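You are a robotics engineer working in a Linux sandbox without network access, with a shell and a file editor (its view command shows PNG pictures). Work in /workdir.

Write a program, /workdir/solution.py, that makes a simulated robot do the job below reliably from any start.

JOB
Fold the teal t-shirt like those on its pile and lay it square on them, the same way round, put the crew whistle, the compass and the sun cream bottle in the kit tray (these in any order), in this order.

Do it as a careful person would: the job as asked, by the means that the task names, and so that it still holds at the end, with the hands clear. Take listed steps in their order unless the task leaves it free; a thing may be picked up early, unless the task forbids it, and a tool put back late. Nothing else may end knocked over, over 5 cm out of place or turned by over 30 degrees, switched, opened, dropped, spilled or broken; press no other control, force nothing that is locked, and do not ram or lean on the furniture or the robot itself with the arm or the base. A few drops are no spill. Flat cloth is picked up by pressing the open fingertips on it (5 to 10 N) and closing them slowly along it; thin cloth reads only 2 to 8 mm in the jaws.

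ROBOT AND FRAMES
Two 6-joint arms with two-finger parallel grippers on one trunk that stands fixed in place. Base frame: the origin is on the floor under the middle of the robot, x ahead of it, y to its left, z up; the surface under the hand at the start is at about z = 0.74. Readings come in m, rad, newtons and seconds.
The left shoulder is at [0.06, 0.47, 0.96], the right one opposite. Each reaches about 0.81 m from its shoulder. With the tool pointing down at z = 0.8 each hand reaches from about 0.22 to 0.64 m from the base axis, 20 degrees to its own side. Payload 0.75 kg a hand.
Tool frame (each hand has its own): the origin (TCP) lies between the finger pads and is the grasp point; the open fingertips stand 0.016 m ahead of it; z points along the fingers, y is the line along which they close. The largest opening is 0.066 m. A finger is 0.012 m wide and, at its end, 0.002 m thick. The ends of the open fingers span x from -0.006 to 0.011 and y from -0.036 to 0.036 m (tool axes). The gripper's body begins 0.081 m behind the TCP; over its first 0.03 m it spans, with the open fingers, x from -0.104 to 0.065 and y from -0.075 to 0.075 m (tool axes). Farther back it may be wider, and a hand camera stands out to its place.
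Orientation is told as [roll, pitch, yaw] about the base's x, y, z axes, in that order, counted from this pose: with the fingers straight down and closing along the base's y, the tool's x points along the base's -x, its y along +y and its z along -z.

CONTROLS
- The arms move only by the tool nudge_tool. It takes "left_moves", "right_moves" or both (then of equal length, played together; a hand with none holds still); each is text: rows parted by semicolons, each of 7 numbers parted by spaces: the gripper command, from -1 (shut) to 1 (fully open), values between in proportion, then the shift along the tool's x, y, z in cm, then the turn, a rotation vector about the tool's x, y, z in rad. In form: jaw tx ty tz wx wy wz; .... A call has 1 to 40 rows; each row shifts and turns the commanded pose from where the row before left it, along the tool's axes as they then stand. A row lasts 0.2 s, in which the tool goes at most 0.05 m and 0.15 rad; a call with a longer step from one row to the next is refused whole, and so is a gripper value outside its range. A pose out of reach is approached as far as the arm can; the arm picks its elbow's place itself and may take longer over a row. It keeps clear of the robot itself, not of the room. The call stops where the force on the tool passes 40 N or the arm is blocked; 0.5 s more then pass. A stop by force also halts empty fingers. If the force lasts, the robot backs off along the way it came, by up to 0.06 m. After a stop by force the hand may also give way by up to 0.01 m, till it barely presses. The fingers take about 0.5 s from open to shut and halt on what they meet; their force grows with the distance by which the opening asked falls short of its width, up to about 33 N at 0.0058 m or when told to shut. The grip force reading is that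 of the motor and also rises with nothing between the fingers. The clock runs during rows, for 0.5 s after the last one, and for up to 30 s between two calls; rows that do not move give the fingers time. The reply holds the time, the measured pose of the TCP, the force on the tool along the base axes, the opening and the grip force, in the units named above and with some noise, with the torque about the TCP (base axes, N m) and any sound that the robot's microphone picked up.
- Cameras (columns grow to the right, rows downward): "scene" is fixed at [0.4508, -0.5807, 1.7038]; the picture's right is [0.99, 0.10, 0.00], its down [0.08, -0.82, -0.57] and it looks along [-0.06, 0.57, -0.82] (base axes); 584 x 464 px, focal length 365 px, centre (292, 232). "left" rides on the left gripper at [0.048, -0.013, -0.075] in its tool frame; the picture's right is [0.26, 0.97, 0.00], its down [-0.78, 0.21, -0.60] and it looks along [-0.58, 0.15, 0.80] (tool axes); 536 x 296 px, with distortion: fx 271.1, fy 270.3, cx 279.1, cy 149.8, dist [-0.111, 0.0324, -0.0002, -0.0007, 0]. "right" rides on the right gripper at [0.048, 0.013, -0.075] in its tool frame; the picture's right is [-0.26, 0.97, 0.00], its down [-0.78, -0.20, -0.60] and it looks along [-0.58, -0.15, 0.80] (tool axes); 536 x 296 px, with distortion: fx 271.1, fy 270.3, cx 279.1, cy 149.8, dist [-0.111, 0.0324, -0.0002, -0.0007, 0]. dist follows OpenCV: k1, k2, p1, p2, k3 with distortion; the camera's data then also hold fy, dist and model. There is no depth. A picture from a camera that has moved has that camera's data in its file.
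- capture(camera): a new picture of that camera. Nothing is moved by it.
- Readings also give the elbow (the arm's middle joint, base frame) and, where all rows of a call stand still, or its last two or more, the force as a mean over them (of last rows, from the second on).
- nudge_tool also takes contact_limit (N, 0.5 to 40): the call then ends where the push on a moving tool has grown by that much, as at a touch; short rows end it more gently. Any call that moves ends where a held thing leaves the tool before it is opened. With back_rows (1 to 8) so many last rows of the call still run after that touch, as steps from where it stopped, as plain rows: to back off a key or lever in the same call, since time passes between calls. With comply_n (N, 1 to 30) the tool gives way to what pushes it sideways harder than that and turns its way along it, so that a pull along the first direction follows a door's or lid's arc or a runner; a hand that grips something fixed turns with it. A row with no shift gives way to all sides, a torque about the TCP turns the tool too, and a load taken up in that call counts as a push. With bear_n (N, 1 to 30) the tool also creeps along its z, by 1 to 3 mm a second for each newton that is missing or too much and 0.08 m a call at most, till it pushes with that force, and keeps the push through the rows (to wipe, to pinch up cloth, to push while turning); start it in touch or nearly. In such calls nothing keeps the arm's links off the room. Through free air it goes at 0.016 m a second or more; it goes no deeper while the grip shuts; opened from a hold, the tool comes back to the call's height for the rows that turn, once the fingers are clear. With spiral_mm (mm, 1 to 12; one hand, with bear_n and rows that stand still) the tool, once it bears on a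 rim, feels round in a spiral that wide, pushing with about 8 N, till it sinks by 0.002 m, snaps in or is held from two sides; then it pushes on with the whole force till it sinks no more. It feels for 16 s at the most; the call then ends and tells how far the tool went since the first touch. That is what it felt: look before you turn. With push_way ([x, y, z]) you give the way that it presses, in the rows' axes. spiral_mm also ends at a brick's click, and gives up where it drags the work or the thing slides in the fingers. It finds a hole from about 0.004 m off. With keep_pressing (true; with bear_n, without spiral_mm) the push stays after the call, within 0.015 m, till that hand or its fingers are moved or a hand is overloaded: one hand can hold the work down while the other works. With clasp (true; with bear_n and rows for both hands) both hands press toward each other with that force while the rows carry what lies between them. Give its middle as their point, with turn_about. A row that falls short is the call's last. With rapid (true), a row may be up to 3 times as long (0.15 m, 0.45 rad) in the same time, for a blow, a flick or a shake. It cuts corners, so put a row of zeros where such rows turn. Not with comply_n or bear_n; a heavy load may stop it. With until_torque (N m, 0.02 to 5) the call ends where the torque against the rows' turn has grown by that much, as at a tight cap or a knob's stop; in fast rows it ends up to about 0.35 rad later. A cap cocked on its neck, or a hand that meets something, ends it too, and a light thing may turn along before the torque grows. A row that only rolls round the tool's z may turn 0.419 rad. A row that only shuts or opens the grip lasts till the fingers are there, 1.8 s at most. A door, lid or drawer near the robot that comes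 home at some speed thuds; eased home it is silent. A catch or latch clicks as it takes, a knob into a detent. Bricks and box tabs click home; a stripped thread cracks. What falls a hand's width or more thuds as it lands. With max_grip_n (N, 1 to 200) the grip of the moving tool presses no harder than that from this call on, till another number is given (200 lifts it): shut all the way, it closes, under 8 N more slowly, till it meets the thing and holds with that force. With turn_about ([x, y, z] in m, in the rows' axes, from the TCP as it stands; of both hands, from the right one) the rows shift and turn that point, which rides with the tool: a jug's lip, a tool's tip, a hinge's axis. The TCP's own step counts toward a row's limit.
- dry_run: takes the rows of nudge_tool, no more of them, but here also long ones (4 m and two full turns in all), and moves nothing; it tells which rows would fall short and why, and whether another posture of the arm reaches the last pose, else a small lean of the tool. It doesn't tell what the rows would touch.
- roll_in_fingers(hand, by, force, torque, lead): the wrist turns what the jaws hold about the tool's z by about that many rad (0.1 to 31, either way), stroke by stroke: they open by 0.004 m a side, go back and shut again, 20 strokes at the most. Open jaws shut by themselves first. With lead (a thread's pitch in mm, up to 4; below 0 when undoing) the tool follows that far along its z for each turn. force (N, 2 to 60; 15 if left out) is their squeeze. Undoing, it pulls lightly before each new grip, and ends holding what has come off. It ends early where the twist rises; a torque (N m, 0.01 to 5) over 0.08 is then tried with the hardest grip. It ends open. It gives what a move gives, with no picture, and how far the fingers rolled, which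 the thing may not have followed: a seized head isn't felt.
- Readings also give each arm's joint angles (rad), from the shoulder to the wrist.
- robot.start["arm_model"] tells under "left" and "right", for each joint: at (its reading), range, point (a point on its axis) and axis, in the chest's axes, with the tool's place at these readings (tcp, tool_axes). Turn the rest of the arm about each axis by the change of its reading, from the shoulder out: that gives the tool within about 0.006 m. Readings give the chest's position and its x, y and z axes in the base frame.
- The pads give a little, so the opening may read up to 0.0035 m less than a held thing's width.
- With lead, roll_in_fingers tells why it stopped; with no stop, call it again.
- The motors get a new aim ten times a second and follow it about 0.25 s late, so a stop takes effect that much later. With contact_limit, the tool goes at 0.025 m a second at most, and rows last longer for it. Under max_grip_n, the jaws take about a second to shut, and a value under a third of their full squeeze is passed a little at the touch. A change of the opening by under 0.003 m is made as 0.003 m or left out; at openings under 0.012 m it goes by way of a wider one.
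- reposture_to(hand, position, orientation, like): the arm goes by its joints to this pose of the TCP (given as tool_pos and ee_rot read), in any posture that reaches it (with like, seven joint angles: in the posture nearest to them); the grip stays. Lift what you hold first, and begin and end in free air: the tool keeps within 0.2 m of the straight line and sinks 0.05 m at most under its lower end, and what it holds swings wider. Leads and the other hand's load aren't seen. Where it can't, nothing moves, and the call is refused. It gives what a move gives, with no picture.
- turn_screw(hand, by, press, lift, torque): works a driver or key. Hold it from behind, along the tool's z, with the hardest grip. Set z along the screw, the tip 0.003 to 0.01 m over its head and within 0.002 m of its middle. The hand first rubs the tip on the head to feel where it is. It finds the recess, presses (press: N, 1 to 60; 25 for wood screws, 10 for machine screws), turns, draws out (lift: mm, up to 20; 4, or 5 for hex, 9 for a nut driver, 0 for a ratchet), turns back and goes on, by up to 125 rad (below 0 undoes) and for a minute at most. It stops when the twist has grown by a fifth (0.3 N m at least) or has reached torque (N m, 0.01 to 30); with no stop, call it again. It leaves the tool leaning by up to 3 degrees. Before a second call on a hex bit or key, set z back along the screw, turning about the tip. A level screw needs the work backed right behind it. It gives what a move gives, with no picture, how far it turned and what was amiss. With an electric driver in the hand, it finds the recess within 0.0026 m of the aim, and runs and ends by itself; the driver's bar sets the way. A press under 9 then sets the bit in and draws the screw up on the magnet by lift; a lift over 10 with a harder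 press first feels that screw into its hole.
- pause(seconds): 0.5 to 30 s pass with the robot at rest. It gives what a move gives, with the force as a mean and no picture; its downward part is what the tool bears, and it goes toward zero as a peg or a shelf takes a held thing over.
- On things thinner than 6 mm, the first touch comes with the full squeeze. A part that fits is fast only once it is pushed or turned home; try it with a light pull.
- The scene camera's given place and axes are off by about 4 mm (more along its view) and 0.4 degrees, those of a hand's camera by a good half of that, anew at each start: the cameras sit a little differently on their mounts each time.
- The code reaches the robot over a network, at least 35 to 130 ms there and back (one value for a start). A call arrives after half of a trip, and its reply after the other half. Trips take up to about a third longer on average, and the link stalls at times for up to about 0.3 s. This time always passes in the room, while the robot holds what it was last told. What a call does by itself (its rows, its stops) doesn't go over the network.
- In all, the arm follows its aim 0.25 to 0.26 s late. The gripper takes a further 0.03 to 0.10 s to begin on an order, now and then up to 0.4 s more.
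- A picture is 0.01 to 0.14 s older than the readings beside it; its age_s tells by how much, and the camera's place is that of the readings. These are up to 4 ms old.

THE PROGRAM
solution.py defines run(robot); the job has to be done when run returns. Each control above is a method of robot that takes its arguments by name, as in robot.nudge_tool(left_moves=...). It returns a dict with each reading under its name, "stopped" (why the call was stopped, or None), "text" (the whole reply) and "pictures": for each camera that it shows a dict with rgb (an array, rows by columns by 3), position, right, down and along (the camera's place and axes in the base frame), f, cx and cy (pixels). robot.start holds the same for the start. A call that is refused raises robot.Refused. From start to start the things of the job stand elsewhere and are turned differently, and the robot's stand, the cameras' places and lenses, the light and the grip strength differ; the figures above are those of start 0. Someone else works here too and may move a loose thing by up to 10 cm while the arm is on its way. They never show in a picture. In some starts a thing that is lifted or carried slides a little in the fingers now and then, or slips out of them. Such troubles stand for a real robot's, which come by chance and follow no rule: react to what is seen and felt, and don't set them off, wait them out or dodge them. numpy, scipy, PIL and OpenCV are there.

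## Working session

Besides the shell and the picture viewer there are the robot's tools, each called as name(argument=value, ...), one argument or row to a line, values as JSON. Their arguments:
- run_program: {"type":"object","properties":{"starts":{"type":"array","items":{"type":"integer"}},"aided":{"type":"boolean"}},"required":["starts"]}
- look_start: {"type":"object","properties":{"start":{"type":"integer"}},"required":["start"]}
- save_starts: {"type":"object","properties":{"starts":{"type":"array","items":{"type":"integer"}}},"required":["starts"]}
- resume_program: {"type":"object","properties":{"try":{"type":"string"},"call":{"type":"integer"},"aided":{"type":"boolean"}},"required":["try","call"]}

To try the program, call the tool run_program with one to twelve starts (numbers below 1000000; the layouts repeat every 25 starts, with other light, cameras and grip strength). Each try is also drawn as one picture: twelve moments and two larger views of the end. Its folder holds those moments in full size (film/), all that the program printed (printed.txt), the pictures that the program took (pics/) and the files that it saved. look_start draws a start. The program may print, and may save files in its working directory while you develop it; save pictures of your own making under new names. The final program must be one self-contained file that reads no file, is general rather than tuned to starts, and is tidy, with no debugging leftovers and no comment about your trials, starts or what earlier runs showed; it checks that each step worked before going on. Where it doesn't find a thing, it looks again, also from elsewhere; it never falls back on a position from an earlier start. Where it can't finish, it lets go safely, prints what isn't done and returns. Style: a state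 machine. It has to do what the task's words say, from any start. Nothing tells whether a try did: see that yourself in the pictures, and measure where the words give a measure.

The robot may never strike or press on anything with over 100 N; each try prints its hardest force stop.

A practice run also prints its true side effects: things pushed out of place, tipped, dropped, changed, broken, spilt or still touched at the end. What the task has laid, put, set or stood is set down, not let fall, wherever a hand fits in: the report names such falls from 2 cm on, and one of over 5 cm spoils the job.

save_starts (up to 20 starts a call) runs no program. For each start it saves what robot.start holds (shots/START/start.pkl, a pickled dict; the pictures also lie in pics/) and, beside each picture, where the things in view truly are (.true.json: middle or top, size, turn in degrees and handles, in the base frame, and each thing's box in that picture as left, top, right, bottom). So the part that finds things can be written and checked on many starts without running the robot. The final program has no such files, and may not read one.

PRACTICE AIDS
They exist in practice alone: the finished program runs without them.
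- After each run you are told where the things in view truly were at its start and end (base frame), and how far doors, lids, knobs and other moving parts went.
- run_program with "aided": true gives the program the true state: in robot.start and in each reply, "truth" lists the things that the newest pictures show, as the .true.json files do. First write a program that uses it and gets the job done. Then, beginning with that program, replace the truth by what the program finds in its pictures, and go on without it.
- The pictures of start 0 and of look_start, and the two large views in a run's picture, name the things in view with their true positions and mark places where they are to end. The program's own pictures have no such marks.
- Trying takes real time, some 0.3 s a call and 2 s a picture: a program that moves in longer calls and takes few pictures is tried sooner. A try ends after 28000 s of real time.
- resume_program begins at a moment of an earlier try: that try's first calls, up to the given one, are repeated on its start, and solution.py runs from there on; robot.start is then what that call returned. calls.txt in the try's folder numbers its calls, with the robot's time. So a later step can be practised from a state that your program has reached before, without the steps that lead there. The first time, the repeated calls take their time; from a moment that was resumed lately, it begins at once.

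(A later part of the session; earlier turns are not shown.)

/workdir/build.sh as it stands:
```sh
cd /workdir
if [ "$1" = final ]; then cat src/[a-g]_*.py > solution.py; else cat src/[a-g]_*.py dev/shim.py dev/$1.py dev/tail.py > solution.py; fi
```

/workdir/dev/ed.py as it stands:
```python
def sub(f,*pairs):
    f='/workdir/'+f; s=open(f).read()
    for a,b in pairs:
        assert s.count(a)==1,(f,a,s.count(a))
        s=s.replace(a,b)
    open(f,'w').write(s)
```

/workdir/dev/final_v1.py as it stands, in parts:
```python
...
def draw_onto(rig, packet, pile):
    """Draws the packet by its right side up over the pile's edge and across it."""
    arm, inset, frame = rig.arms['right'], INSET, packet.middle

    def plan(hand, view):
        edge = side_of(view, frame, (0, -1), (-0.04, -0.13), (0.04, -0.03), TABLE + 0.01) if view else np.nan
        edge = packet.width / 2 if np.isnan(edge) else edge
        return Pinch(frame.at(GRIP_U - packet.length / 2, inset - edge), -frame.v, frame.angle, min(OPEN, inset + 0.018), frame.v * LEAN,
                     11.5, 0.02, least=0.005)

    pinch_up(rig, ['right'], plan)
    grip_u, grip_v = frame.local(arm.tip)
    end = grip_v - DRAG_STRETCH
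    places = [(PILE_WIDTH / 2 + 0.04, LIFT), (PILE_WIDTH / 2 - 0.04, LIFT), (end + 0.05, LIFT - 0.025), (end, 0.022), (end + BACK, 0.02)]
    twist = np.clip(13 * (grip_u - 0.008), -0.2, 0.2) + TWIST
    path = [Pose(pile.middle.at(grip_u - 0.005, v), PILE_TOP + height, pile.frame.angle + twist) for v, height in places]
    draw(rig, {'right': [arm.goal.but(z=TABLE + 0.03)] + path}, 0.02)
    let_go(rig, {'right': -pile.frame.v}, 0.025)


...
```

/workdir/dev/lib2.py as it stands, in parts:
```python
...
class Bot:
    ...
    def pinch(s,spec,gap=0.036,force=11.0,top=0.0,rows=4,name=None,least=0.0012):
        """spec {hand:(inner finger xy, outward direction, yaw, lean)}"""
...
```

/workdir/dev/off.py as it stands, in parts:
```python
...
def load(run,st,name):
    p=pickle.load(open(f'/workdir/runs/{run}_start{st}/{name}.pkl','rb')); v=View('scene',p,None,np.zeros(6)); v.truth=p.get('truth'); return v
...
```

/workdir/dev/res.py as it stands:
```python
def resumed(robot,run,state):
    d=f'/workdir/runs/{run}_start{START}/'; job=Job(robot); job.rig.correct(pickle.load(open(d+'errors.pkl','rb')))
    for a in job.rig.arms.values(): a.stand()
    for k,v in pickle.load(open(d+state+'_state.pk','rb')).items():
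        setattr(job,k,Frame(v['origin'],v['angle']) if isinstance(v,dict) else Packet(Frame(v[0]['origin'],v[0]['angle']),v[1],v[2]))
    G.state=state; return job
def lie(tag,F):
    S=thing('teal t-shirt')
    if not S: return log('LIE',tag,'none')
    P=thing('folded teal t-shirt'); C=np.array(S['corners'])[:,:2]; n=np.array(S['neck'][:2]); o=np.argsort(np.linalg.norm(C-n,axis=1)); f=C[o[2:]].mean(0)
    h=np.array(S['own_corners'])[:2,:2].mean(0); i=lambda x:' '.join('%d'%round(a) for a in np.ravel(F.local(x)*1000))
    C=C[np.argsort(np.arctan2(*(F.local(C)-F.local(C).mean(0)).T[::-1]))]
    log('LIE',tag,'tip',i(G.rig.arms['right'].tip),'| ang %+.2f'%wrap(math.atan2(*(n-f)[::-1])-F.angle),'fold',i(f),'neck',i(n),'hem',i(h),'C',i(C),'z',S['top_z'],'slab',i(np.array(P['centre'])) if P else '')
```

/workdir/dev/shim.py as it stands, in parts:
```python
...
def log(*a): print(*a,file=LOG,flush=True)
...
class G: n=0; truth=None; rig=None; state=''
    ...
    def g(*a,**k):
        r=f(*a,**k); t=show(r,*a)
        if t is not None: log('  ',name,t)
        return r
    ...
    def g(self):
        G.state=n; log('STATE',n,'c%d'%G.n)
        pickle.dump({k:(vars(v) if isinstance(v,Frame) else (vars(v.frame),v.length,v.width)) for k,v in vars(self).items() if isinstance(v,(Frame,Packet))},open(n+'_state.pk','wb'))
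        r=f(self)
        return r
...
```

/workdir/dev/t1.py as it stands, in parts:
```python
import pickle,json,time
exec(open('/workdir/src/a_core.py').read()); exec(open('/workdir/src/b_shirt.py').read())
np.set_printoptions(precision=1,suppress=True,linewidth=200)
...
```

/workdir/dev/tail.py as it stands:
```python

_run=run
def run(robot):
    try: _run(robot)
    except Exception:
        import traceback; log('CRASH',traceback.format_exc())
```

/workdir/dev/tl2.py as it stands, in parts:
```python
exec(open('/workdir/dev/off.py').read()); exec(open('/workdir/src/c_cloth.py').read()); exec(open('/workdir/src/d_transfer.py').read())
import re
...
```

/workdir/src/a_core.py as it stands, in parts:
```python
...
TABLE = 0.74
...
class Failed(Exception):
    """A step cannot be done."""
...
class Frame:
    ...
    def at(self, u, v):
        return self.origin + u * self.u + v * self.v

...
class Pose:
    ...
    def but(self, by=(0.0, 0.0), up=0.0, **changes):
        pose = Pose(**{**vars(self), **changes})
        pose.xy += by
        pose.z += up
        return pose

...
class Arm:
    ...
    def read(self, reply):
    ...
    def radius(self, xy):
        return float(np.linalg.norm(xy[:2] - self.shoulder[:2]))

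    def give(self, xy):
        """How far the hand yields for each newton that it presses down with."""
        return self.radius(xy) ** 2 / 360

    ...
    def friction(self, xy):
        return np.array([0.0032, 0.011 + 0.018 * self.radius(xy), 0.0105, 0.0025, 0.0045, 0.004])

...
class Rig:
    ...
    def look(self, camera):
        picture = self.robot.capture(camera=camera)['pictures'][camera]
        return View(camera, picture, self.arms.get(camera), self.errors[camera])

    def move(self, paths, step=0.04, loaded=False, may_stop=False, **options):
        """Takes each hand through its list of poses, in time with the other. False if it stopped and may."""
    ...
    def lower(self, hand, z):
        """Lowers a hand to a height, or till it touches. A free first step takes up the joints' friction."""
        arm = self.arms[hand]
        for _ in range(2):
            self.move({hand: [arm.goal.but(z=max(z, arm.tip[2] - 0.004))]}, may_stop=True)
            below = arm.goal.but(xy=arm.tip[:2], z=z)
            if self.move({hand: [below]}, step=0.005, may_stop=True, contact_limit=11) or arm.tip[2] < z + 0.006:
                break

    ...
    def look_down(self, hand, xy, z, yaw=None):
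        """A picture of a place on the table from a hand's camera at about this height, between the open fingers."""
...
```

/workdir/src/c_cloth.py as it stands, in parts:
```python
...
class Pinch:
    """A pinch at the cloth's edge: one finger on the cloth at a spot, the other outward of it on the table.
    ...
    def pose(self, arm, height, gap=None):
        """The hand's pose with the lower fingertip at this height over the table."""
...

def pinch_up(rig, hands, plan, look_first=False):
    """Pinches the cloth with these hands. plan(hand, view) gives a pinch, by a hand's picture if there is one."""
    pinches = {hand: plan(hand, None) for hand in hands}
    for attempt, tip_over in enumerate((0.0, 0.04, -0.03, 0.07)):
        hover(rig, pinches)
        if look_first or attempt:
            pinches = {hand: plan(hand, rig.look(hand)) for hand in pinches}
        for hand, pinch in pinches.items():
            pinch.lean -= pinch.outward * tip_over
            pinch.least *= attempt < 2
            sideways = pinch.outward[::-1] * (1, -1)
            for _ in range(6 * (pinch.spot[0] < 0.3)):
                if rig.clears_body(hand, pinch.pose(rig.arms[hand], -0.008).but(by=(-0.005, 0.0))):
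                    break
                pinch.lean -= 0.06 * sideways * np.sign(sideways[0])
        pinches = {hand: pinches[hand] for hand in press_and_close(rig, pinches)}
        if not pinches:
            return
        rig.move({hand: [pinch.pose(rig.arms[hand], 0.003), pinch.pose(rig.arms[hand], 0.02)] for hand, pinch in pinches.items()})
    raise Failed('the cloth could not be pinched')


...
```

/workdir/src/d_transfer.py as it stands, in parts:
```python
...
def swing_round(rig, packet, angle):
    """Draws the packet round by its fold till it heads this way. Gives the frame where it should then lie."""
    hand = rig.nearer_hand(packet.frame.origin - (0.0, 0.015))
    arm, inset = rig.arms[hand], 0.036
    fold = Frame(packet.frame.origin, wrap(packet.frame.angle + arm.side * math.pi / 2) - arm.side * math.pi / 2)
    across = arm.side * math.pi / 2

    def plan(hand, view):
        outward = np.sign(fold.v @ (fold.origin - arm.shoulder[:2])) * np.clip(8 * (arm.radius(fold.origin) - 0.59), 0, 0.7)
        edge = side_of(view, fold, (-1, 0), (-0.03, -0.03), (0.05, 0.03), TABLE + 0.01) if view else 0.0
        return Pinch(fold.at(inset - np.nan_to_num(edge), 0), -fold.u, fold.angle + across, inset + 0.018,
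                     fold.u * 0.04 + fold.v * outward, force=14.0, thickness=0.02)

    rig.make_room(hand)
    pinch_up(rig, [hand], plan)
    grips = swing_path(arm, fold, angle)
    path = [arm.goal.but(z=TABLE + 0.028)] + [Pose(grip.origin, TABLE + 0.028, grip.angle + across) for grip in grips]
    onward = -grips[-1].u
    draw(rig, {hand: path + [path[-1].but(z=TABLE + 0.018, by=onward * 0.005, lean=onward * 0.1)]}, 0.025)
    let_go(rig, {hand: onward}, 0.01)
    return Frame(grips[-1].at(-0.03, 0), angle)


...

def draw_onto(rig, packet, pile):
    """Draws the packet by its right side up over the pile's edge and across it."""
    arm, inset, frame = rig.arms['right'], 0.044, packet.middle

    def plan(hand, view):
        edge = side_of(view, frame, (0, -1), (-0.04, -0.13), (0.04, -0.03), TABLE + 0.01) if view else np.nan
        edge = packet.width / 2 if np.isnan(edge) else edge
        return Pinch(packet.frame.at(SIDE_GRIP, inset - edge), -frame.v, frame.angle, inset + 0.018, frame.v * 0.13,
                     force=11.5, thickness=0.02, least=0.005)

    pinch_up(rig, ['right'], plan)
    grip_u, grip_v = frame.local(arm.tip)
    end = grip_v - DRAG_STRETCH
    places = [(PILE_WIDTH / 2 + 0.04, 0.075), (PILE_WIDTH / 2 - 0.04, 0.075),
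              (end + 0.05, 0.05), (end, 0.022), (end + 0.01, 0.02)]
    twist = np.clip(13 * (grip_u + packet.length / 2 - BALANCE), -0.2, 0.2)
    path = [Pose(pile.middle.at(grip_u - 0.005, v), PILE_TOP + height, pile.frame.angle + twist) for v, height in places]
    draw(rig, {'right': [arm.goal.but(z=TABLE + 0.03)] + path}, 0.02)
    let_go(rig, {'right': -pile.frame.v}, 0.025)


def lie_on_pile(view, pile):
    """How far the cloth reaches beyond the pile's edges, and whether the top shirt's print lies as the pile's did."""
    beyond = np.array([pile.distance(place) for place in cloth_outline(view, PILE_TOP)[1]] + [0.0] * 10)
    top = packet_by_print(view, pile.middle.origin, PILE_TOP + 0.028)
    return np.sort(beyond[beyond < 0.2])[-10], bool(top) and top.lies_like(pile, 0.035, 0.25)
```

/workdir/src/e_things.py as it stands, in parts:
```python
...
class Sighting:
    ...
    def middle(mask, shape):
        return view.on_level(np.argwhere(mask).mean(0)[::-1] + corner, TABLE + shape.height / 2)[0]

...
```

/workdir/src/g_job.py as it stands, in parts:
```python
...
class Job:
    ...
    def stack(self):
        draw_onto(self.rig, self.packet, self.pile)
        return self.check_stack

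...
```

```bash
cd /workdir && for s in 652 663 666 667; do echo == $s; grep -A1 "STOP" runs/041_start$s/log.txt | grep "^lower" | cut -c1-100; done; awk '/FAULT tray/{f=1} f' runs/041_start663/log.txt | grep -v "pic\|compass\|whistle" | cut -c1-130 | head -40; ls -t dev/*.py | head -30
```

```text
== 652
lower      c129 t=235/2279 l [0.356 0.317 0.776] e=[-2.  2. 28.] yaw=0.1 tilt=1 F=[ 1. -1.  6.] gap=
lower      c131 t=237/2284 l [0.357 0.316 0.776] e=[ 1. -1. 28.] yaw=0.1 tilt=1 F=[-1. -0.  4.] gap=
lower      c135 t=246/2301 l [0.4   0.001 0.743] e=[ 1.  3. -0.] yaw=0.0 tilt=1 F=[-3.  4.  0.] gap=
lower      c179 t=322/2471 l [0.282 0.397 0.78 ] e=[ 0. -1.  1.] yaw=0.1 tilt=0 F=[-2.  0.  7.] gap=
== 663
lower      c147 t=262/2287 r [ 0.401 -0.     0.774] e=[ 0. -1. -1.] yaw=0.0 tilt=0 F=[ 3.  3. -1.] g
lower      c164 t=293/2350 l [0.276 0.451 0.809] e=[ 2. -0. 30.] yaw=0.3 tilt=0 F=[-1. -1.  5.] gap=
lower      c166 t=295/2357 l [0.278 0.451 0.798] e=[ 2. -0. 19.] yaw=0.3 tilt=1 F=[ 2. -1. -2.] gap=
lower      c185 t=330/2438 l [0.274 0.372 0.756] e=[2. 0. 2.] yaw=-1.3 tilt=0 F=[-1. -0.  6.] gap=0.
== 666
lower      c102 t=188/2039 l [0.342 0.436 0.776] e=[ 2.  2. 29.] yaw=-1.6 tilt=0 F=[-1. -0.  2.] gap
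lower      c104 t=190/2043 l [0.345 0.436 0.775] e=[ 2.  0. 28.] yaw=-1.6 tilt=1 F=[1. 0. 6.] gap=0.
lower      c151 t=286/2243 r [0.401 0.002 0.789] e=[ 1.  2. 13.] yaw=0.0 tilt=1 F=[ 0. -0. -1.] gap=
== 667
lower      c131 t=238/2136 r [0.402 0.002 0.775] e=[ 1.  0. -0.] yaw=-0.4 tilt=0 F=[-2. -3. -1.] gap
FAULT tray
carry      c162 t=290/2342 l [0.274 0.446 0.824] e=[-1. -4.  1.] yaw=0.3 tilt=0 F=[ 5. -0. -2.] gap=0.027
lower      c163 t=291/2345 l [0.274 0.452 0.82 ] e=[-0.  1. -0.] yaw=0.3 tilt=0 F=[1. 0. 3.] gap=0.027
      ! STOP stopped in row 5 (left hand): the force on the tool changed by as much as was asked; the commanded pose now lies on t
lower      c164 t=293/2350 l [0.276 0.451 0.809] e=[ 2. -0. 30.] yaw=0.3 tilt=0 F=[-1. -1.  5.] gap=0.027
lower      c165 t=293/2352 l [0.276 0.451 0.808] e=[-0.  0.  3.] yaw=0.3 tilt=1 F=[-2.  1. 31.] gap=0.0272
      ! STOP stopped in row 4 (left hand): the force on the tool changed by as much as was asked; the commanded pose now lies on t
lower      c166 t=295/2357 l [0.278 0.451 0.798] e=[ 2. -0. 19.] yaw=0.3 tilt=1 F=[ 2. -1. -2.] gap=0.027
set_down   c167 t=296/2361 l [0.277 0.449 0.826] e=[ 2. -1.  3.] yaw=0.3 tilt=0 F=[-0. -0. -6.] gap=0.027
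SAID put_in_tray: the sun cream bottle met something on its way down
STATE pass_on c167
carry      c168 t=301/2373 l [0.397 0.    0.817] e=[-3.  0. -2.] yaw=0.0 tilt=1 F=[-7. 10.  0.] gap=0.027
lower      c169 t=302/2376 l [0.4   0.    0.811] e=[ 0.  0. -2.] yaw=0.0 tilt=0 F=[ 2. -2.  1.] gap=0.027
lower      c170 t=304/2382 l [0.4   0.001 0.775] e=[-1.  1.  0.] yaw=0.0 tilt=0 F=[ 2. -1.  2.] gap=0.027
set_down   c172 t=308/2389 l [ 0.402 -0.001  0.926] e=[ 2. -1.  6.] yaw=0.0 tilt=5 F=[  7. -11.   1.] gap=0.041
STATE check_tray c172
look_down  c173 t=311/2396 l [0.312 0.386 1.061] e=[-2. -1.  1.] yaw=1.6 tilt=24 F=[4. 0. 2.] gap=0.064
   find_thing check_tray_l4 kit tra (0.311,0.381,0.26) shape0 fit=0.99 view=1.00
STATE find_thing c174
look_down  c175 t=314/2403 l [0.401 0.009 0.982] e=[3. 2. 2.] yaw=1.6 tilt=25 F=[-5.  7. -2.] gap=0.064
   find_thing find_thing_l2 sun cre (0.363,0.002,0.00) shape2 fit=0.95 view=1.00
STATE put_in_tray c181
carry      c183 t=327/2430 l [0.273 0.37  0.798] e=[ 1. -0.  0.] yaw=-1.3 tilt=0 F=[ 5. -2. -2.] gap=0.027
lower      c184 t=328/2432 l [0.272 0.371 0.793] e=[-1.  1. -1.] yaw=-1.3 tilt=0 F=[ 1. -1.  3.] gap=0.027
      ! STOP stopped in row 9 (left hand): the force on the tool changed by as much as was asked; the commanded pose now lies on t
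lower      c185 t=330/2438 l [0.274 0.372 0.756] e=[2. 0. 2.] yaw=-1.3 tilt=0 F=[-1. -0.  6.] gap=0.027
set_down   c187 t=334/2444 l [0.274 0.369 0.921] e=[ 0. -2.  1.] yaw=-1.3 tilt=0 F=[ 2.  0. -3.] gap=0.041
STATE check_tray c187
look_down  c188 t=339/2454 l [0.311 0.389 1.06 ] e=[-2.  2.  0.] yaw=1.6 tilt=24 F=[-2. -1. -4.] gap=0.0653
   find_thing check_tray_l5 kit tra (0.311,0.380,0.26) shape0 fit=0.99 view=1.00
   find_thing check_tray_l5 sun cre (0.275,0.372,1.83) shape2 fit=0.88 view=1.00
STATE find_thing c189
let_go_saf c191 t=341/2459 l [0.311 0.389 1.061] e=[ 0. -0.  1.] yaw=1.6 tilt=24 F=[-3. -0. -3.] gap=0.0653
let_go_saf c193 t=343/2463 r [ 0.296 -0.499  0.979] e=[ 0. -0.  1.] yaw=-0.0 tilt=1 F=[-1. -0. -1.] gap=0.0485
park       c194 t=347/2470 l [0.3   0.501 0.978] e=[-0.  1. -2.] yaw=0.0 tilt=1 F=[-0.  0.  2.] gap=0.0352
SAID The job is done.
dev/full.py
dev/pr2.py
dev/pl.py
dev/pr.py
dev/faults_old.py
dev/shp.py
dev/shim.py
dev/sz.py
dev/final_v1.py
dev/lp2.py
dev/lp.py
dev/off.py
dev/e19.py
dev/ph.py
dev/e18.py
dev/gr.py
dev/tl2.py
dev/ed.py
dev/tl.py
dev/logo.py
dev/pm.py
dev/e17.py
dev/res.py
dev/q.py
dev/fake2.py
dev/tw.py
dev/show.py
dev/tf.py
dev/col.py
dev/items.py
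```

```bash
cd /workdir && cat dev/res.py dev/e19.py; grep "STATE" runs/041_start651/log.txt; sed -n '1,3p' runs/041_start651/calls.txt | cut -c1-200; wc -l runs/041_start651/calls.txt; awk '/STATE stack/{f=1} f' runs/041_start651/log.txt | cut -c1-130 | head; sed -n '88,100p' runs/041_start651/calls.txt | cut -c1-120
```

```text
def resumed(robot,run,state):
    d=f'/workdir/runs/{run}_start{START}/'; job=Job(robot); job.rig.correct(pickle.load(open(d+'errors.pkl','rb')))
    for a in job.rig.arms.values(): a.stand()
    for k,v in pickle.load(open(d+state+'_state.pk','rb')).items():
        setattr(job,k,Frame(v['origin'],v['angle']) if isinstance(v,dict) else Packet(Frame(v[0]['origin'],v[0]['angle']),v[1],v[2]))
    G.state=state; return job
def lie(tag,F):
    S=thing('teal t-shirt')
    if not S: return log('LIE',tag,'none')
    P=thing('folded teal t-shirt'); C=np.array(S['corners'])[:,:2]; n=np.array(S['neck'][:2]); o=np.argsort(np.linalg.norm(C-n,axis=1)); f=C[o[2:]].mean(0)
    h=np.array(S['own_corners'])[:2,:2].mean(0); i=lambda x:' '.join('%d'%round(a) for a in np.ravel(F.local(x)*1000))
    C=C[np.argsort(np.arctan2(*(F.local(C)-F.local(C).mean(0)).T[::-1]))]
    log('LIE',tag,'tip',i(G.rig.arms['right'].tip),'| ang %+.2f'%wrap(math.atan2(*(n-f)[::-1])-F.angle),'fold',i(f),'neck',i(n),'hem',i(h),'C',i(C),'z',S['top_z'],'slab',i(np.array(P['centre'])) if P else '')
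exec(open('/workdir/dev/res.py').read())
LEAN=0.15
def run(robot):
    job=resumed(robot,'034','stack'); state=job.stack
    while state!=job.check_tray:
        state=state()
    lie(G.state,job.pile.middle)
STATE find_shirt c0
STATE fold_hem c14
STATE fold_sleeves c30
STATE check_sleeves c44
STATE fold_in_half c48
STATE check_packet c57
STATE swing c63
STATE check_packet c73
STATE swing c80
STATE check_packet c88
STATE stack c93
STATE check_stack c100
1 3.4 s nudge_tool
2 3.5 s capture
3 7.3 s nudge_tool
113 runs/041_start651/calls.txt
STATE stack c93
hover      c94 t=167/1718 r [0.378 0.011 0.812] e=[-1. -0. -2.] yaw=-0.0 tilt=7 F=[2. 2. 2.] gap=0.0629
press_and_ c95 t=168/1719 r [0.378 0.012 0.78 ] e=[-1.  0. -0.] yaw=-0.0 tilt=7 F=[2. 2. 2.] gap=0.0629
press_and_ c96 t=170/1746 r [0.38  0.012 0.747] e=[1. 1. 9.] yaw=-0.0 tilt=8 F=[-4. -5. 15.] gap=0.0633
press_and_ c97 t=171/1811 r [0.386 0.047 0.748] e=[ 6.  5. 16.] yaw=-0.0 tilt=9 F=[ -5. -11.  12.] gap=0.005
   press_and_close PINCH stack {'r': 0.005}
draw       c98 t=178/2017 r [ 0.325 -0.351  0.803] e=[2. 1. 1.] yaw=-0.1 tilt=0 F=[-4. -2.  3.] gap=0.0049
let_go     c100 t=180/2115 r [ 0.323 -0.381  0.889] e=[1. 1. 1.] yaw=-0.1 tilt=0 F=[ 0. -0. -4.] gap=0.0249
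STATE check_stack c100
look_down  c101 t=184/2122 r [ 0.331 -0.262  1.101] e=[-2. -2.  1.] yaw=-1.6 tilt=24 F=[-5. -3. -4.] gap=0.0658
88 151.8 s nudge_tool
89 155.6 s nudge_tool
90 159.7 s nudge_tool
91 159.8 s capture
92 162.9 s nudge_tool
93 163.1 s capture
94 167.1 s nudge_tool
95 167.9 s nudge_tool
96 169.8 s nudge_tool
97 171.4 s nudge_tool
98 177.5 s nudge_tool
99 178.5 s nudge_tool
100 180.3 s nudge_tool
```

```bash
cd /workdir && python - <<'E'
import sys; sys.path.insert(0,'dev')
from ed import sub
sub('src/a_core.py',
("""        \"\"\"Lowers a hand to a height, or till it touches. A free first step takes up the joints' friction.\"\"\"
        arm = self.arms[hand]
        for _ in range(2):
            self.move({hand: [arm.goal.but(z=max(z, arm.tip[2] - 0.004))]}, may_stop=True)
""","""        \"\"\"Lowers a hand to a height, or till it touches. Short plain steps tell the joints' friction from a touch.\"\"\"
        arm = self.arms[hand]
        for _ in range(3):
            self.move({hand: [arm.goal.but(z=max(z, arm.tip[2] - 0.003))]}, may_stop=True)
            if arm.force[2] > 12:
                break
"""))
sub('src/c_cloth.py',("pinch.least *= attempt < 2","pinch.least *= attempt < 3"))
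sub('src/d_transfer.py',("least=0.005)","least=0.0057)"),
("""    arm, inset = rig.arms[hand], 0.036
""","""    arm, inset = rig.arms[hand], 0.036
    if arm.radius(packet.frame.origin) > 0.66:
        raise Failed("the shirt's fold is out of reach")
"""))
E
cat > dev/e20.py <<'E'
exec(open('/workdir/dev/res.py').read())
def run(robot):
    job=resumed(robot,'041','stack'); state=job.stack
    while state!=job.check_tray:
        state=state()
    lie(G.state,job.pile.middle)
E
bash build.sh e20
```

```text
(no output)
```

resume_program(
  try="041_start651",
  call=93,
  aided=true,
)

```text
start 651: the program ran to its end; ended at 186 s after 11 calls; force stops 0; side effects: none; picture: runs/042_start651/film.png
truly, at the start (base frame, m): teal t-shirt middle [0.461, 0.05, 0.742], its own corners (two of the hem, then the upper outer ends) [[0.229, -0.117, 0.742], [0.23, 0.216, 0.742], [0.576, 0.302, 0.743], [0.576, -0.203, 0.743]], the middle of its top edge [0.664, 0.05, 0.742], 100% lying open; crew whistle middle [0.237, 0.548, 0.75], turned -21.0 degrees; kit tray top [0.319, 0.339, 0.744], turned -88.0 degrees; compass middle [0.388, 0.487, 0.749], turned 152.0 degrees; sun cream bottle middle [0.611, -0.25, 0.783], turned -87.0 degrees; kit tray middle [0.319, 0.339, 0.757], turned -88.0 degrees; folded teal t-shirt middle [0.337, -0.302, 0.771], turned -91.0 degrees; folded teal t-shirt middle [0.336, -0.301, 0.75], turned -94.0 degrees
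truly, at the end (base frame, m): teal t-shirt middle [0.321, -0.245, 0.783], its own corners (two of the hem, then the upper outer ends) [[0.347, -0.112, 0.75], [0.38, -0.15, 0.75], [0.38, -0.275, 0.784], [0.378, -0.226, 0.79]], the middle of its top edge [0.428, -0.287, 0.791], 33% lying open; crew whistle middle [0.237, 0.548, 0.75], turned -21.0 degrees; kit tray top [0.319, 0.339, 0.744], turned -88.0 degrees; compass middle [0.388, 0.487, 0.749], turned 152.0 degrees; sun cream bottle middle [0.611, -0.25, 0.783], turned -87.0 degrees; kit tray middle [0.319, 0.339, 0.757], turned -88.0 degrees; folded teal t-shirt middle [0.337, -0.302, 0.771], turned -91.0 degrees; folded teal t-shirt middle [0.336, -0.301, 0.75], turned -94.0 degrees
```

```bash
cd /workdir && cut -c1-150 runs/042_start651/log.txt; ls runs/042_start651 runs/042_start651/film; python - <<'E'
import pickle,glob,cv2,numpy as np
fs=sorted(glob.glob('/workdir/runs/042_start651/stack_r*.pkl'))
ims=[cv2.resize(pickle.load(open(f,'rb'))['rgb'],None,fx=1.5,fy=1.5) for f in fs]
if ims: cv2.imwrite('/workdir/dev/t.png',np.hstack(ims)[...,::-1])
E
```

```text
STATE stack c0
hover      c1 t=167/1081 r [0.375 0.009 0.812] e=[-4. -2. -2.] yaw=-0.0 tilt=7 F=[2. 2. 1.] gap=0.0629
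press_and_ c2 t=168/1083 r [0.379 0.011 0.781] e=[ 0. -1.  0.] yaw=-0.0 tilt=7 F=[-3. -4.  2.] gap=0.0629
press_and_ c3 t=170/1092 r [0.379 0.013 0.747] e=[ 0.  2. 10.] yaw=-0.0 tilt=8 F=[-6. -8. 14.] gap=0.0631
press_and_ c4 t=171/1107 r [0.386 0.047 0.748] e=[ 7.  5. 16.] yaw=-0.0 tilt=9 F=[ -7. -11.  12.] gap=0.006
   press_and_close PINCH stack {'r': 0.006}
draw       c5 t=177/1167 r [ 0.325 -0.349  0.802] e=[ 1.  2. -0.] yaw=-0.1 tilt=0 F=[-4. -2.  1.] gap=0.0049
let_go     c7 t=180/1187 r [ 0.324 -0.382  0.89 ] e=[ 0. -1.  2.] yaw=-0.1 tilt=0 F=[-1. -0. -4.] gap=0.0249
STATE check_stack c7
look_down  c8 t=183/1191 r [ 0.331 -0.26   1.102] e=[-2. -1.  2.] yaw=-1.6 tilt=25 F=[-4. -3. -5.] gap=0.0658
   pic check_stack_r0 c9
   lie_on_pile STACK (np.float64(0.09079752582167791), True)
look_down  c10 t=186/1194 r [ 0.339 -0.255  1.096] e=[ 2.  1. -4.] yaw=-0.7 tilt=25 F=[-5. -2. -5.] gap=0.0658
   pic check_stack_r1 c11
   lie_on_pile STACK (np.float64(0.09492828558928162), True)
CRASH Traceback (most recent call last):
  File "solution.py", line 1563, in run
    try: _run(robot)
         ~~~~^^^^^^^
  File "solution.py", line 1558, in run
    state=state()
  File "solution.py", line 1549, in g
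    r=f(self)
  File "solution.py", line 1428, in check_stack
    raise Failed('the shirt has not come onto the pile')
<run_path>.Failed: the shirt has not come onto the pile

runs/042_start651:
calls.txt
check_stack_r0.pkl
check_stack_r1.pkl
check_stack_state.pk
errors.pkl
film
film.png
log.txt
pics
printed.txt
solution.py
stack_state.pk

runs/042_start651/film:
00_0s.png
01_12s.png
02_34s.png
03_46s.png
04_60s.png
05_72s.png
06_94s.png
07_106s.png
08_125s.png
09_139s.png
10_170s.png
11_186s.png
```

View /workdir/runs/042_start651/film.png

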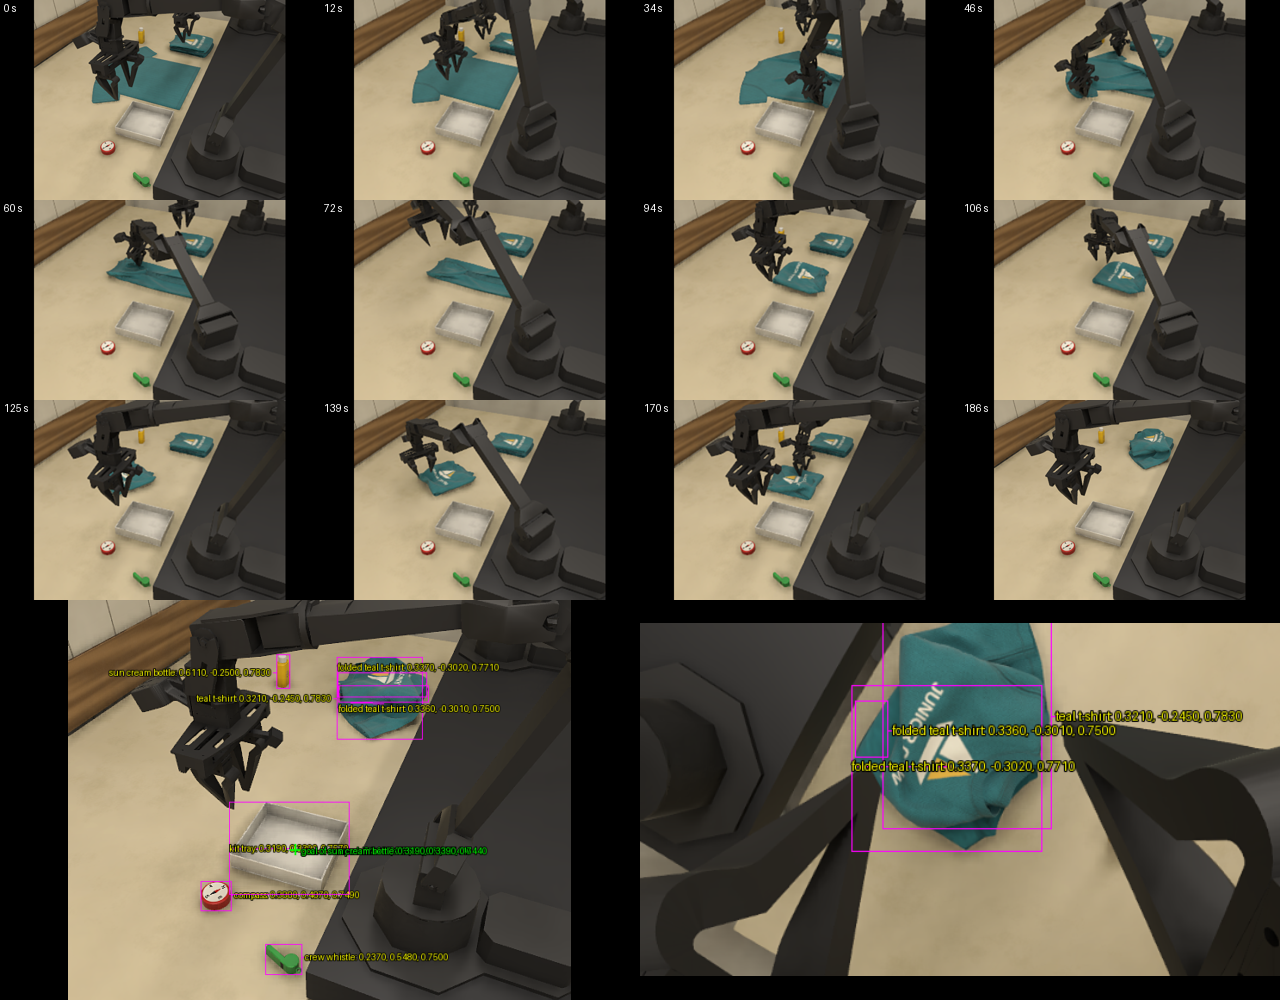

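```bash
cd /workdir && cat > dev/e21.py <<'E'
exec(open('/workdir/dev/res.py').read())
def press_and_close(rig, pinches):
    arms = rig.arms
    rig.move({hand: [pinch.pose(arms[hand], pinch.thickness + 0.016)] for hand, pinch in pinches.items()}); rig.look('right','p')
    depth = {hand: (pinch.force - 3) * arms[hand].give(pinch.spot) - 0.002 for hand, pinch in pinches.items()}
    rig.move({hand: [pinch.pose(arms[hand], 0.006), pinch.pose(arms[hand], -depth[hand])] for hand, pinch in pinches.items()}, step=0.01, loaded=True, may_stop=True); rig.look('right','p')
    for gaps in ((0.75,),(0.5,),(0.25,),(0,)):
        rig.move({hand: [pinch.pose(arms[hand], -depth[hand] - 0.03 * (pinch.gap - g*pinch.gap), g*pinch.gap) for g in gaps] for hand, pinch in pinches.items()}, loaded=True, may_stop=True); rig.look('right','p')
    A=arms['right']; g=A.goal.but(xy=A.tip[:2])
    for z,dy in ((0.025,0),(0.05,0.015),(0.075,0.03)):
        rig.move({'right':[g.but(z=TABLE+z,by=(0,dy))]},step=0.02); rig.look('right','p')
    rig.look('scene','s')
    raise SystemError
def run(robot):
    job=resumed(robot,'041','stack'); job.stack()
E
bash build.sh e21; cat > dev/pics.py <<'E'
import pickle,glob,cv2,numpy as np,sys,os
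fs=sum((sorted(glob.glob(f'/workdir/runs/{a}*.pkl'),key=os.path.getmtime) for a in sys.argv[2:]),[]); cols=int(sys.argv[1]); ims=[]
for f in fs:
    im=np.clip(pickle.load(open(f,'rb'))['rgb']*1.35,0,255).astype(np.uint8)
    if im.shape[0]!=296: im=im[100:396,24:560]
    im=im.copy(); cv2.putText(im,f[14:-4],(2,12),0,0.45,(255,0,0),1); ims.append(im)
ims+=[ims[0]*0]*(-len(ims)%cols)
cv2.imwrite('/workdir/dev/t.png',np.vstack([np.hstack(ims[i:i+cols]) for i in range(0,len(ims),cols)])[...,::-1])
E
```

```text
(no output)
```

resume_program(
  try="041_start651",
  call=93,
  aided=true,
)

```text
start 651: the program ran to its end; ended at 179 s after 20 calls; force stops 0; side effects: crew tee is still touched; picture: runs/043_start651/film.png
truly, at the start (base frame, m): teal t-shirt middle [0.461, 0.05, 0.742], its own corners (two of the hem, then the upper outer ends) [[0.229, -0.117, 0.742], [0.23, 0.216, 0.742], [0.576, 0.302, 0.743], [0.576, -0.203, 0.743]], the middle of its top edge [0.664, 0.05, 0.742], 100% lying open; crew whistle middle [0.237, 0.548, 0.75], turned -21.0 degrees; kit tray top [0.319, 0.339, 0.744], turned -88.0 degrees; compass middle [0.388, 0.487, 0.749], turned 152.0 degrees; sun cream bottle middle [0.611, -0.25, 0.783], turned -87.0 degrees; kit tray middle [0.319, 0.339, 0.757], turned -88.0 degrees; folded teal t-shirt middle [0.337, -0.302, 0.771], turned -91.0 degrees; folded teal t-shirt middle [0.336, -0.301, 0.75], turned -94.0 degrees
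truly, at the end (base frame, m): teal t-shirt middle [0.386, 0.102, 0.769], its own corners (two of the hem, then the upper outer ends) [[0.457, 0.123, 0.749], [0.456, 0.086, 0.759], [0.447, 0.118, 0.748], [0.417, 0.08, 0.785]], the middle of its top edge [0.498, 0.103, 0.742], 24% lying open; crew whistle middle [0.237, 0.548, 0.75], turned -21.0 degrees; kit tray top [0.319, 0.339, 0.744], turned -88.0 degrees; compass middle [0.388, 0.487, 0.749], turned 152.0 degrees; sun cream bottle middle [0.611, -0.25, 0.783], turned -87.0 degrees; kit tray middle [0.319, 0.339, 0.757], turned -88.0 degrees; folded teal t-shirt middle [0.336, -0.301, 0.75], turned -94.0 degrees; folded teal t-shirt middle [0.337, -0.302, 0.771], turned -91.0 degrees
```

```bash
cd /workdir && grep -v pic runs/043_start651/log.txt | cut -c1-130 | head -14; python dev/pics.py 3 043_start651/p
```

```text
STATE stack c0
hover      c1 t=167/6 r [0.375 0.009 0.813] e=[-4. -2. -2.] yaw=-0.0 tilt=7 F=[2. 2. 1.] gap=0.0629
press_and_ c2 t=168/6 r [0.378 0.011 0.779] e=[-0. -1. -2.] yaw=-0.0 tilt=7 F=[1. 3. 2.] gap=0.0629
press_and_ c4 t=170/18 r [0.379 0.011 0.747] e=[-0. -0.  9.] yaw=-0.0 tilt=7 F=[ -7. -10.  13.] gap=0.0636
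press_and_ c6 t=171/29 r [0.383 0.022 0.746] e=[ 4.  3. 10.] yaw=-0.0 tilt=8 F=[ -7. -12.  11.] gap=0.0465
press_and_ c8 t=172/48 r [0.384 0.032 0.747] e=[ 5.  5. 12.] yaw=-0.0 tilt=9 F=[ -6. -10.   7.] gap=0.0314
press_and_ c10 t=174/70 r [0.385 0.039 0.747] e=[ 6.  5. 14.] yaw=-0.0 tilt=9 F=[-1. -3. 10.] gap=0.016
press_and_ c12 t=175/92 r [0.386 0.047 0.748] e=[ 7.  5. 16.] yaw=-0.0 tilt=9 F=[ -6. -12.  10.] gap=0.0078
press_and_ c14 t=176/111 r [0.389 0.053 0.779] e=[ 3.  6. 14.] yaw=-0.0 tilt=9 F=[ -6. -10.   0.] gap=0.007
press_and_ c16 t=178/129 r [0.386 0.059 0.781] e=[-0. -3. -9.] yaw=-0.0 tilt=9 F=[ 3.  5. -4.] gap=0.007
press_and_ c18 t=179/150 r [0.384 0.076 0.813] e=[-2. -1. -2.] yaw=-0.0 tilt=13 F=[ 2.  2. -2.] gap=0.007
CRASH Traceback (most recent call last):
  File "solution.py", line 1572, in run
    try: _run(robot)
```

View /workdir/dev/t.png

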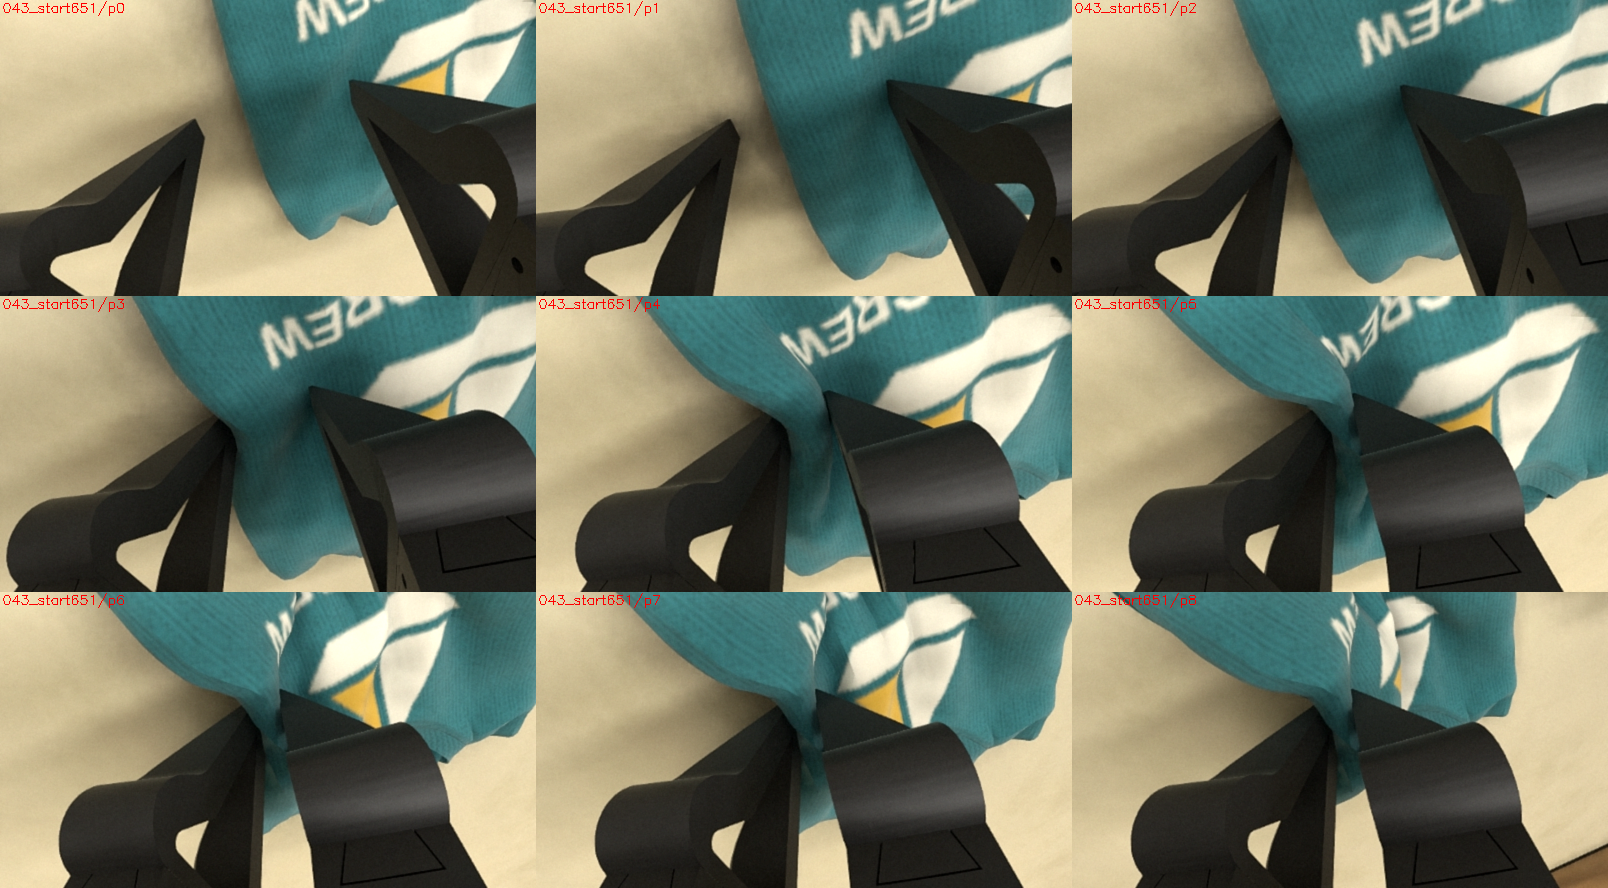

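```bash
cd /workdir && cat > dev/e22.py <<'E'
exec(open('/workdir/dev/res.py').read())
exec(open('/workdir/dev/opt.py').read())
import inspect
_src=open('/workdir/src/c_cloth.py').read(); _src=_src[_src.index('def press_and_close'):_src.index('def pinch_up')].replace('0, 5)','0, ROWS+1)'); exec(_src)
_src=open('/workdir/src/d_transfer.py').read(); _src=_src[_src.index('def draw_onto'):_src.index('def lie_on_pile')].replace('least=0.0057','least=0').replace('* 0.13','* LEAN').replace('force=11.5','force=FORCE').replace(', 0.044,',', INSET,').replace('inset + 0.018','inset + OUT'); exec(_src)
def run(robot):
    job=resumed(robot,RUN,'stack'); job.stack(); job.rig.look_down('right',job.pile.middle.at(0,0.04),1.2)
    lie(G.state,job.pile.middle)
E
echo "RUN='041'; ROWS=12; LEAN=0.13; FORCE=11.5; INSET=0.044; OUT=0.018; SIDE_GRIP=0.107" > dev/opt.py; bash build.sh e22
```

```text
(no output)
```

resume_program(
  try="041_start651",
  call=93,
  aided=true,
)

```text
start 651: the program ran to its end; ended at 185 s after 9 calls; force stops 0; side effects: none; picture: runs/044_start651/film.png
truly, at the start (base frame, m): teal t-shirt middle [0.461, 0.05, 0.742], its own corners (two of the hem, then the upper outer ends) [[0.229, -0.117, 0.742], [0.23, 0.216, 0.742], [0.576, 0.302, 0.743], [0.576, -0.203, 0.743]], the middle of its top edge [0.664, 0.05, 0.742], 100% lying open; crew whistle middle [0.237, 0.548, 0.75], turned -21.0 degrees; kit tray top [0.319, 0.339, 0.744], turned -88.0 degrees; compass middle [0.388, 0.487, 0.749], turned 152.0 degrees; sun cream bottle middle [0.611, -0.25, 0.783], turned -87.0 degrees; kit tray middle [0.319, 0.339, 0.757], turned -88.0 degrees; folded teal t-shirt middle [0.337, -0.302, 0.771], turned -91.0 degrees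; folded teal t-shirt middle [0.336, -0.301, 0.75], turned -94.0 degrees
truly, at the end (base frame, m): teal t-shirt middle [0.33, -0.292, 0.794], its own corners (two of the hem, then the upper outer ends) [[0.404, -0.266, 0.791], [0.394, -0.312, 0.79], [0.386, -0.276, 0.79], [0.358, -0.331, 0.795]], the middle of its top edge [0.445, -0.293, 0.783], 29% lying open; crew whistle middle [0.237, 0.548, 0.75], turned -21.0 degrees; kit tray top [0.319, 0.339, 0.744], turned -88.0 degrees; compass middle [0.388, 0.487, 0.749], turned 152.0 degrees; sun cream bottle middle [0.611, -0.25, 0.783], turned -87.0 degrees; kit tray middle [0.319, 0.339, 0.757], turned -88.0 degrees; folded teal t-shirt middle [0.338, -0.306, 0.771], turned -91.0 degrees; folded teal t-shirt middle [0.336, -0.301, 0.75], turned -94.0 degrees
```

```bash
cd /workdir && grep -v "pic\|look_down\|hover" runs/044_start651/log.txt | cut -c1-150 | head -14
```

```text
STATE stack c0
press_and_ c2 t=168/7 r [0.378 0.011 0.779] e=[-0. -1. -2.] yaw=-0.0 tilt=7 F=[1. 3. 2.] gap=0.0629
press_and_ c3 t=170/24 r [0.379 0.011 0.747] e=[-0. -0.  9.] yaw=-0.0 tilt=7 F=[ -7. -10.  14.] gap=0.0636
press_and_ c4 t=173/79 r [0.385 0.048 0.748] e=[ 6.  6. 16.] yaw=-0.0 tilt=9 F=[ -6. -12.  11.] gap=0.006
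draw       c5 t=179/182 r [ 0.326 -0.349  0.803] e=[4. 2. 1.] yaw=-0.1 tilt=0 F=[-4. -2.  2.] gap=0.005
let_go     c7 t=182/224 r [ 0.322 -0.381  0.889] e=[-1. -0.  1.] yaw=-0.1 tilt=0 F=[-0.  0. -4.] gap=0.0251
LIE stack tip 2 32 | ang -0.05 fold -95 12 neck 114 1 hem 68 5 C -101 -78 101 -101 105 88 -88 102 z 0.825 slab 7 -13
```

```bash
cd /workdir && python - <<'E'
import sys; sys.path.insert(0,'dev')
from ed import sub
sub('dev/e22.py',("import inspect\n","""_pose=Pinch.pose
def pose(self,arm,height,gap=None):
    lean=self.lean; self.lean=lean-self.outward*SCOOP*(0 if gap is None else 1-gap/self.gap)
    try: return _pose(self,arm,height,gap)
    finally: self.lean=lean
Pinch.pose=pose
"""))
E
echo "RUN='041'; ROWS=4; SCOOP=0.3; LEAN=0.13; FORCE=11.5; INSET=0.044; OUT=0.018; SIDE_GRIP=0.107" > dev/opt.py; bash build.sh e22
cat > dev/last.sh <<'E'
d=$(ls -dt /workdir/runs/*_start* | head -1); echo $d; grep -v "pic\|look_down\|hover\|let_go\|STATE" $d/log.txt | cut -c1-150 | tail -n +2 | head -${1:-14}
E
```

```text
(no output)
```

resume_program(
  try="041_start651",
  call=93,
  aided=true,
)

```text
start 651: the program ran to its end; ended at 184 s after 9 calls; force stops 0; side effects: none; picture: runs/045_start651/film.png
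truly, at the start (base frame, m): teal t-shirt middle [0.461, 0.05, 0.742], its own corners (two of the hem, then the upper outer ends) [[0.229, -0.117, 0.742], [0.23, 0.216, 0.742], [0.576, 0.302, 0.743], [0.576, -0.203, 0.743]], the middle of its top edge [0.664, 0.05, 0.742], 100% lying open; crew whistle middle [0.237, 0.548, 0.75], turned -21.0 degrees; kit tray top [0.319, 0.339, 0.744], turned -88.0 degrees; compass middle [0.388, 0.487, 0.749], turned 152.0 degrees; sun cream bottle middle [0.611, -0.25, 0.783], turned -87.0 degrees; kit tray middle [0.319, 0.339, 0.757], turned -88.0 degrees; folded teal t-shirt middle [0.337, -0.302, 0.771], turned -91.0 degrees; folded teal t-shirt middle [0.336, -0.301, 0.75], turned -94.0 degrees
truly, at the end (base frame, m): teal t-shirt middle [0.328, -0.298, 0.794], its own corners (two of the hem, then the upper outer ends) [[0.401, -0.276, 0.791], [0.395, -0.324, 0.791], [0.388, -0.285, 0.79], [0.356, -0.338, 0.794]], the middle of its top edge [0.443, -0.3, 0.783], 29% lying open; crew whistle middle [0.237, 0.548, 0.75], turned -21.0 degrees; kit tray top [0.319, 0.339, 0.744], turned -88.0 degrees; compass middle [0.388, 0.487, 0.749], turned 152.0 degrees; sun cream bottle middle [0.611, -0.25, 0.783], turned -87.0 degrees; kit tray middle [0.319, 0.339, 0.757], turned -88.0 degrees; folded teal t-shirt middle [0.338, -0.304, 0.771], turned -91.0 degrees; folded teal t-shirt middle [0.336, -0.301, 0.75], turned -94.0 degrees
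```

```bash
cd /workdir && bash dev/last.sh
```

```text
/workdir/runs/045_start651
press_and_ c3 t=170/22 r [0.379 0.011 0.747] e=[-0. -0.  9.] yaw=-0.0 tilt=7 F=[ -6. -10.  14.] gap=0.0634
press_and_ c4 t=172/54 r [0.384 0.047 0.748] e=[ 5.  5. 16.] yaw=-0.0 tilt=26 F=[4. 5. 3.] gap=0.0074
draw       c5 t=178/146 r [ 0.325 -0.351  0.802] e=[3. 1. 0.] yaw=-0.1 tilt=0 F=[-4. -3.  2.] gap=0.0069
LIE stack tip 0 31 | ang -0.07 fold -97 8 neck 112 -6 hem 67 -6 C -105 -82 96 -111 104 84 -88 98 z 0.826 slab 7 -11
```

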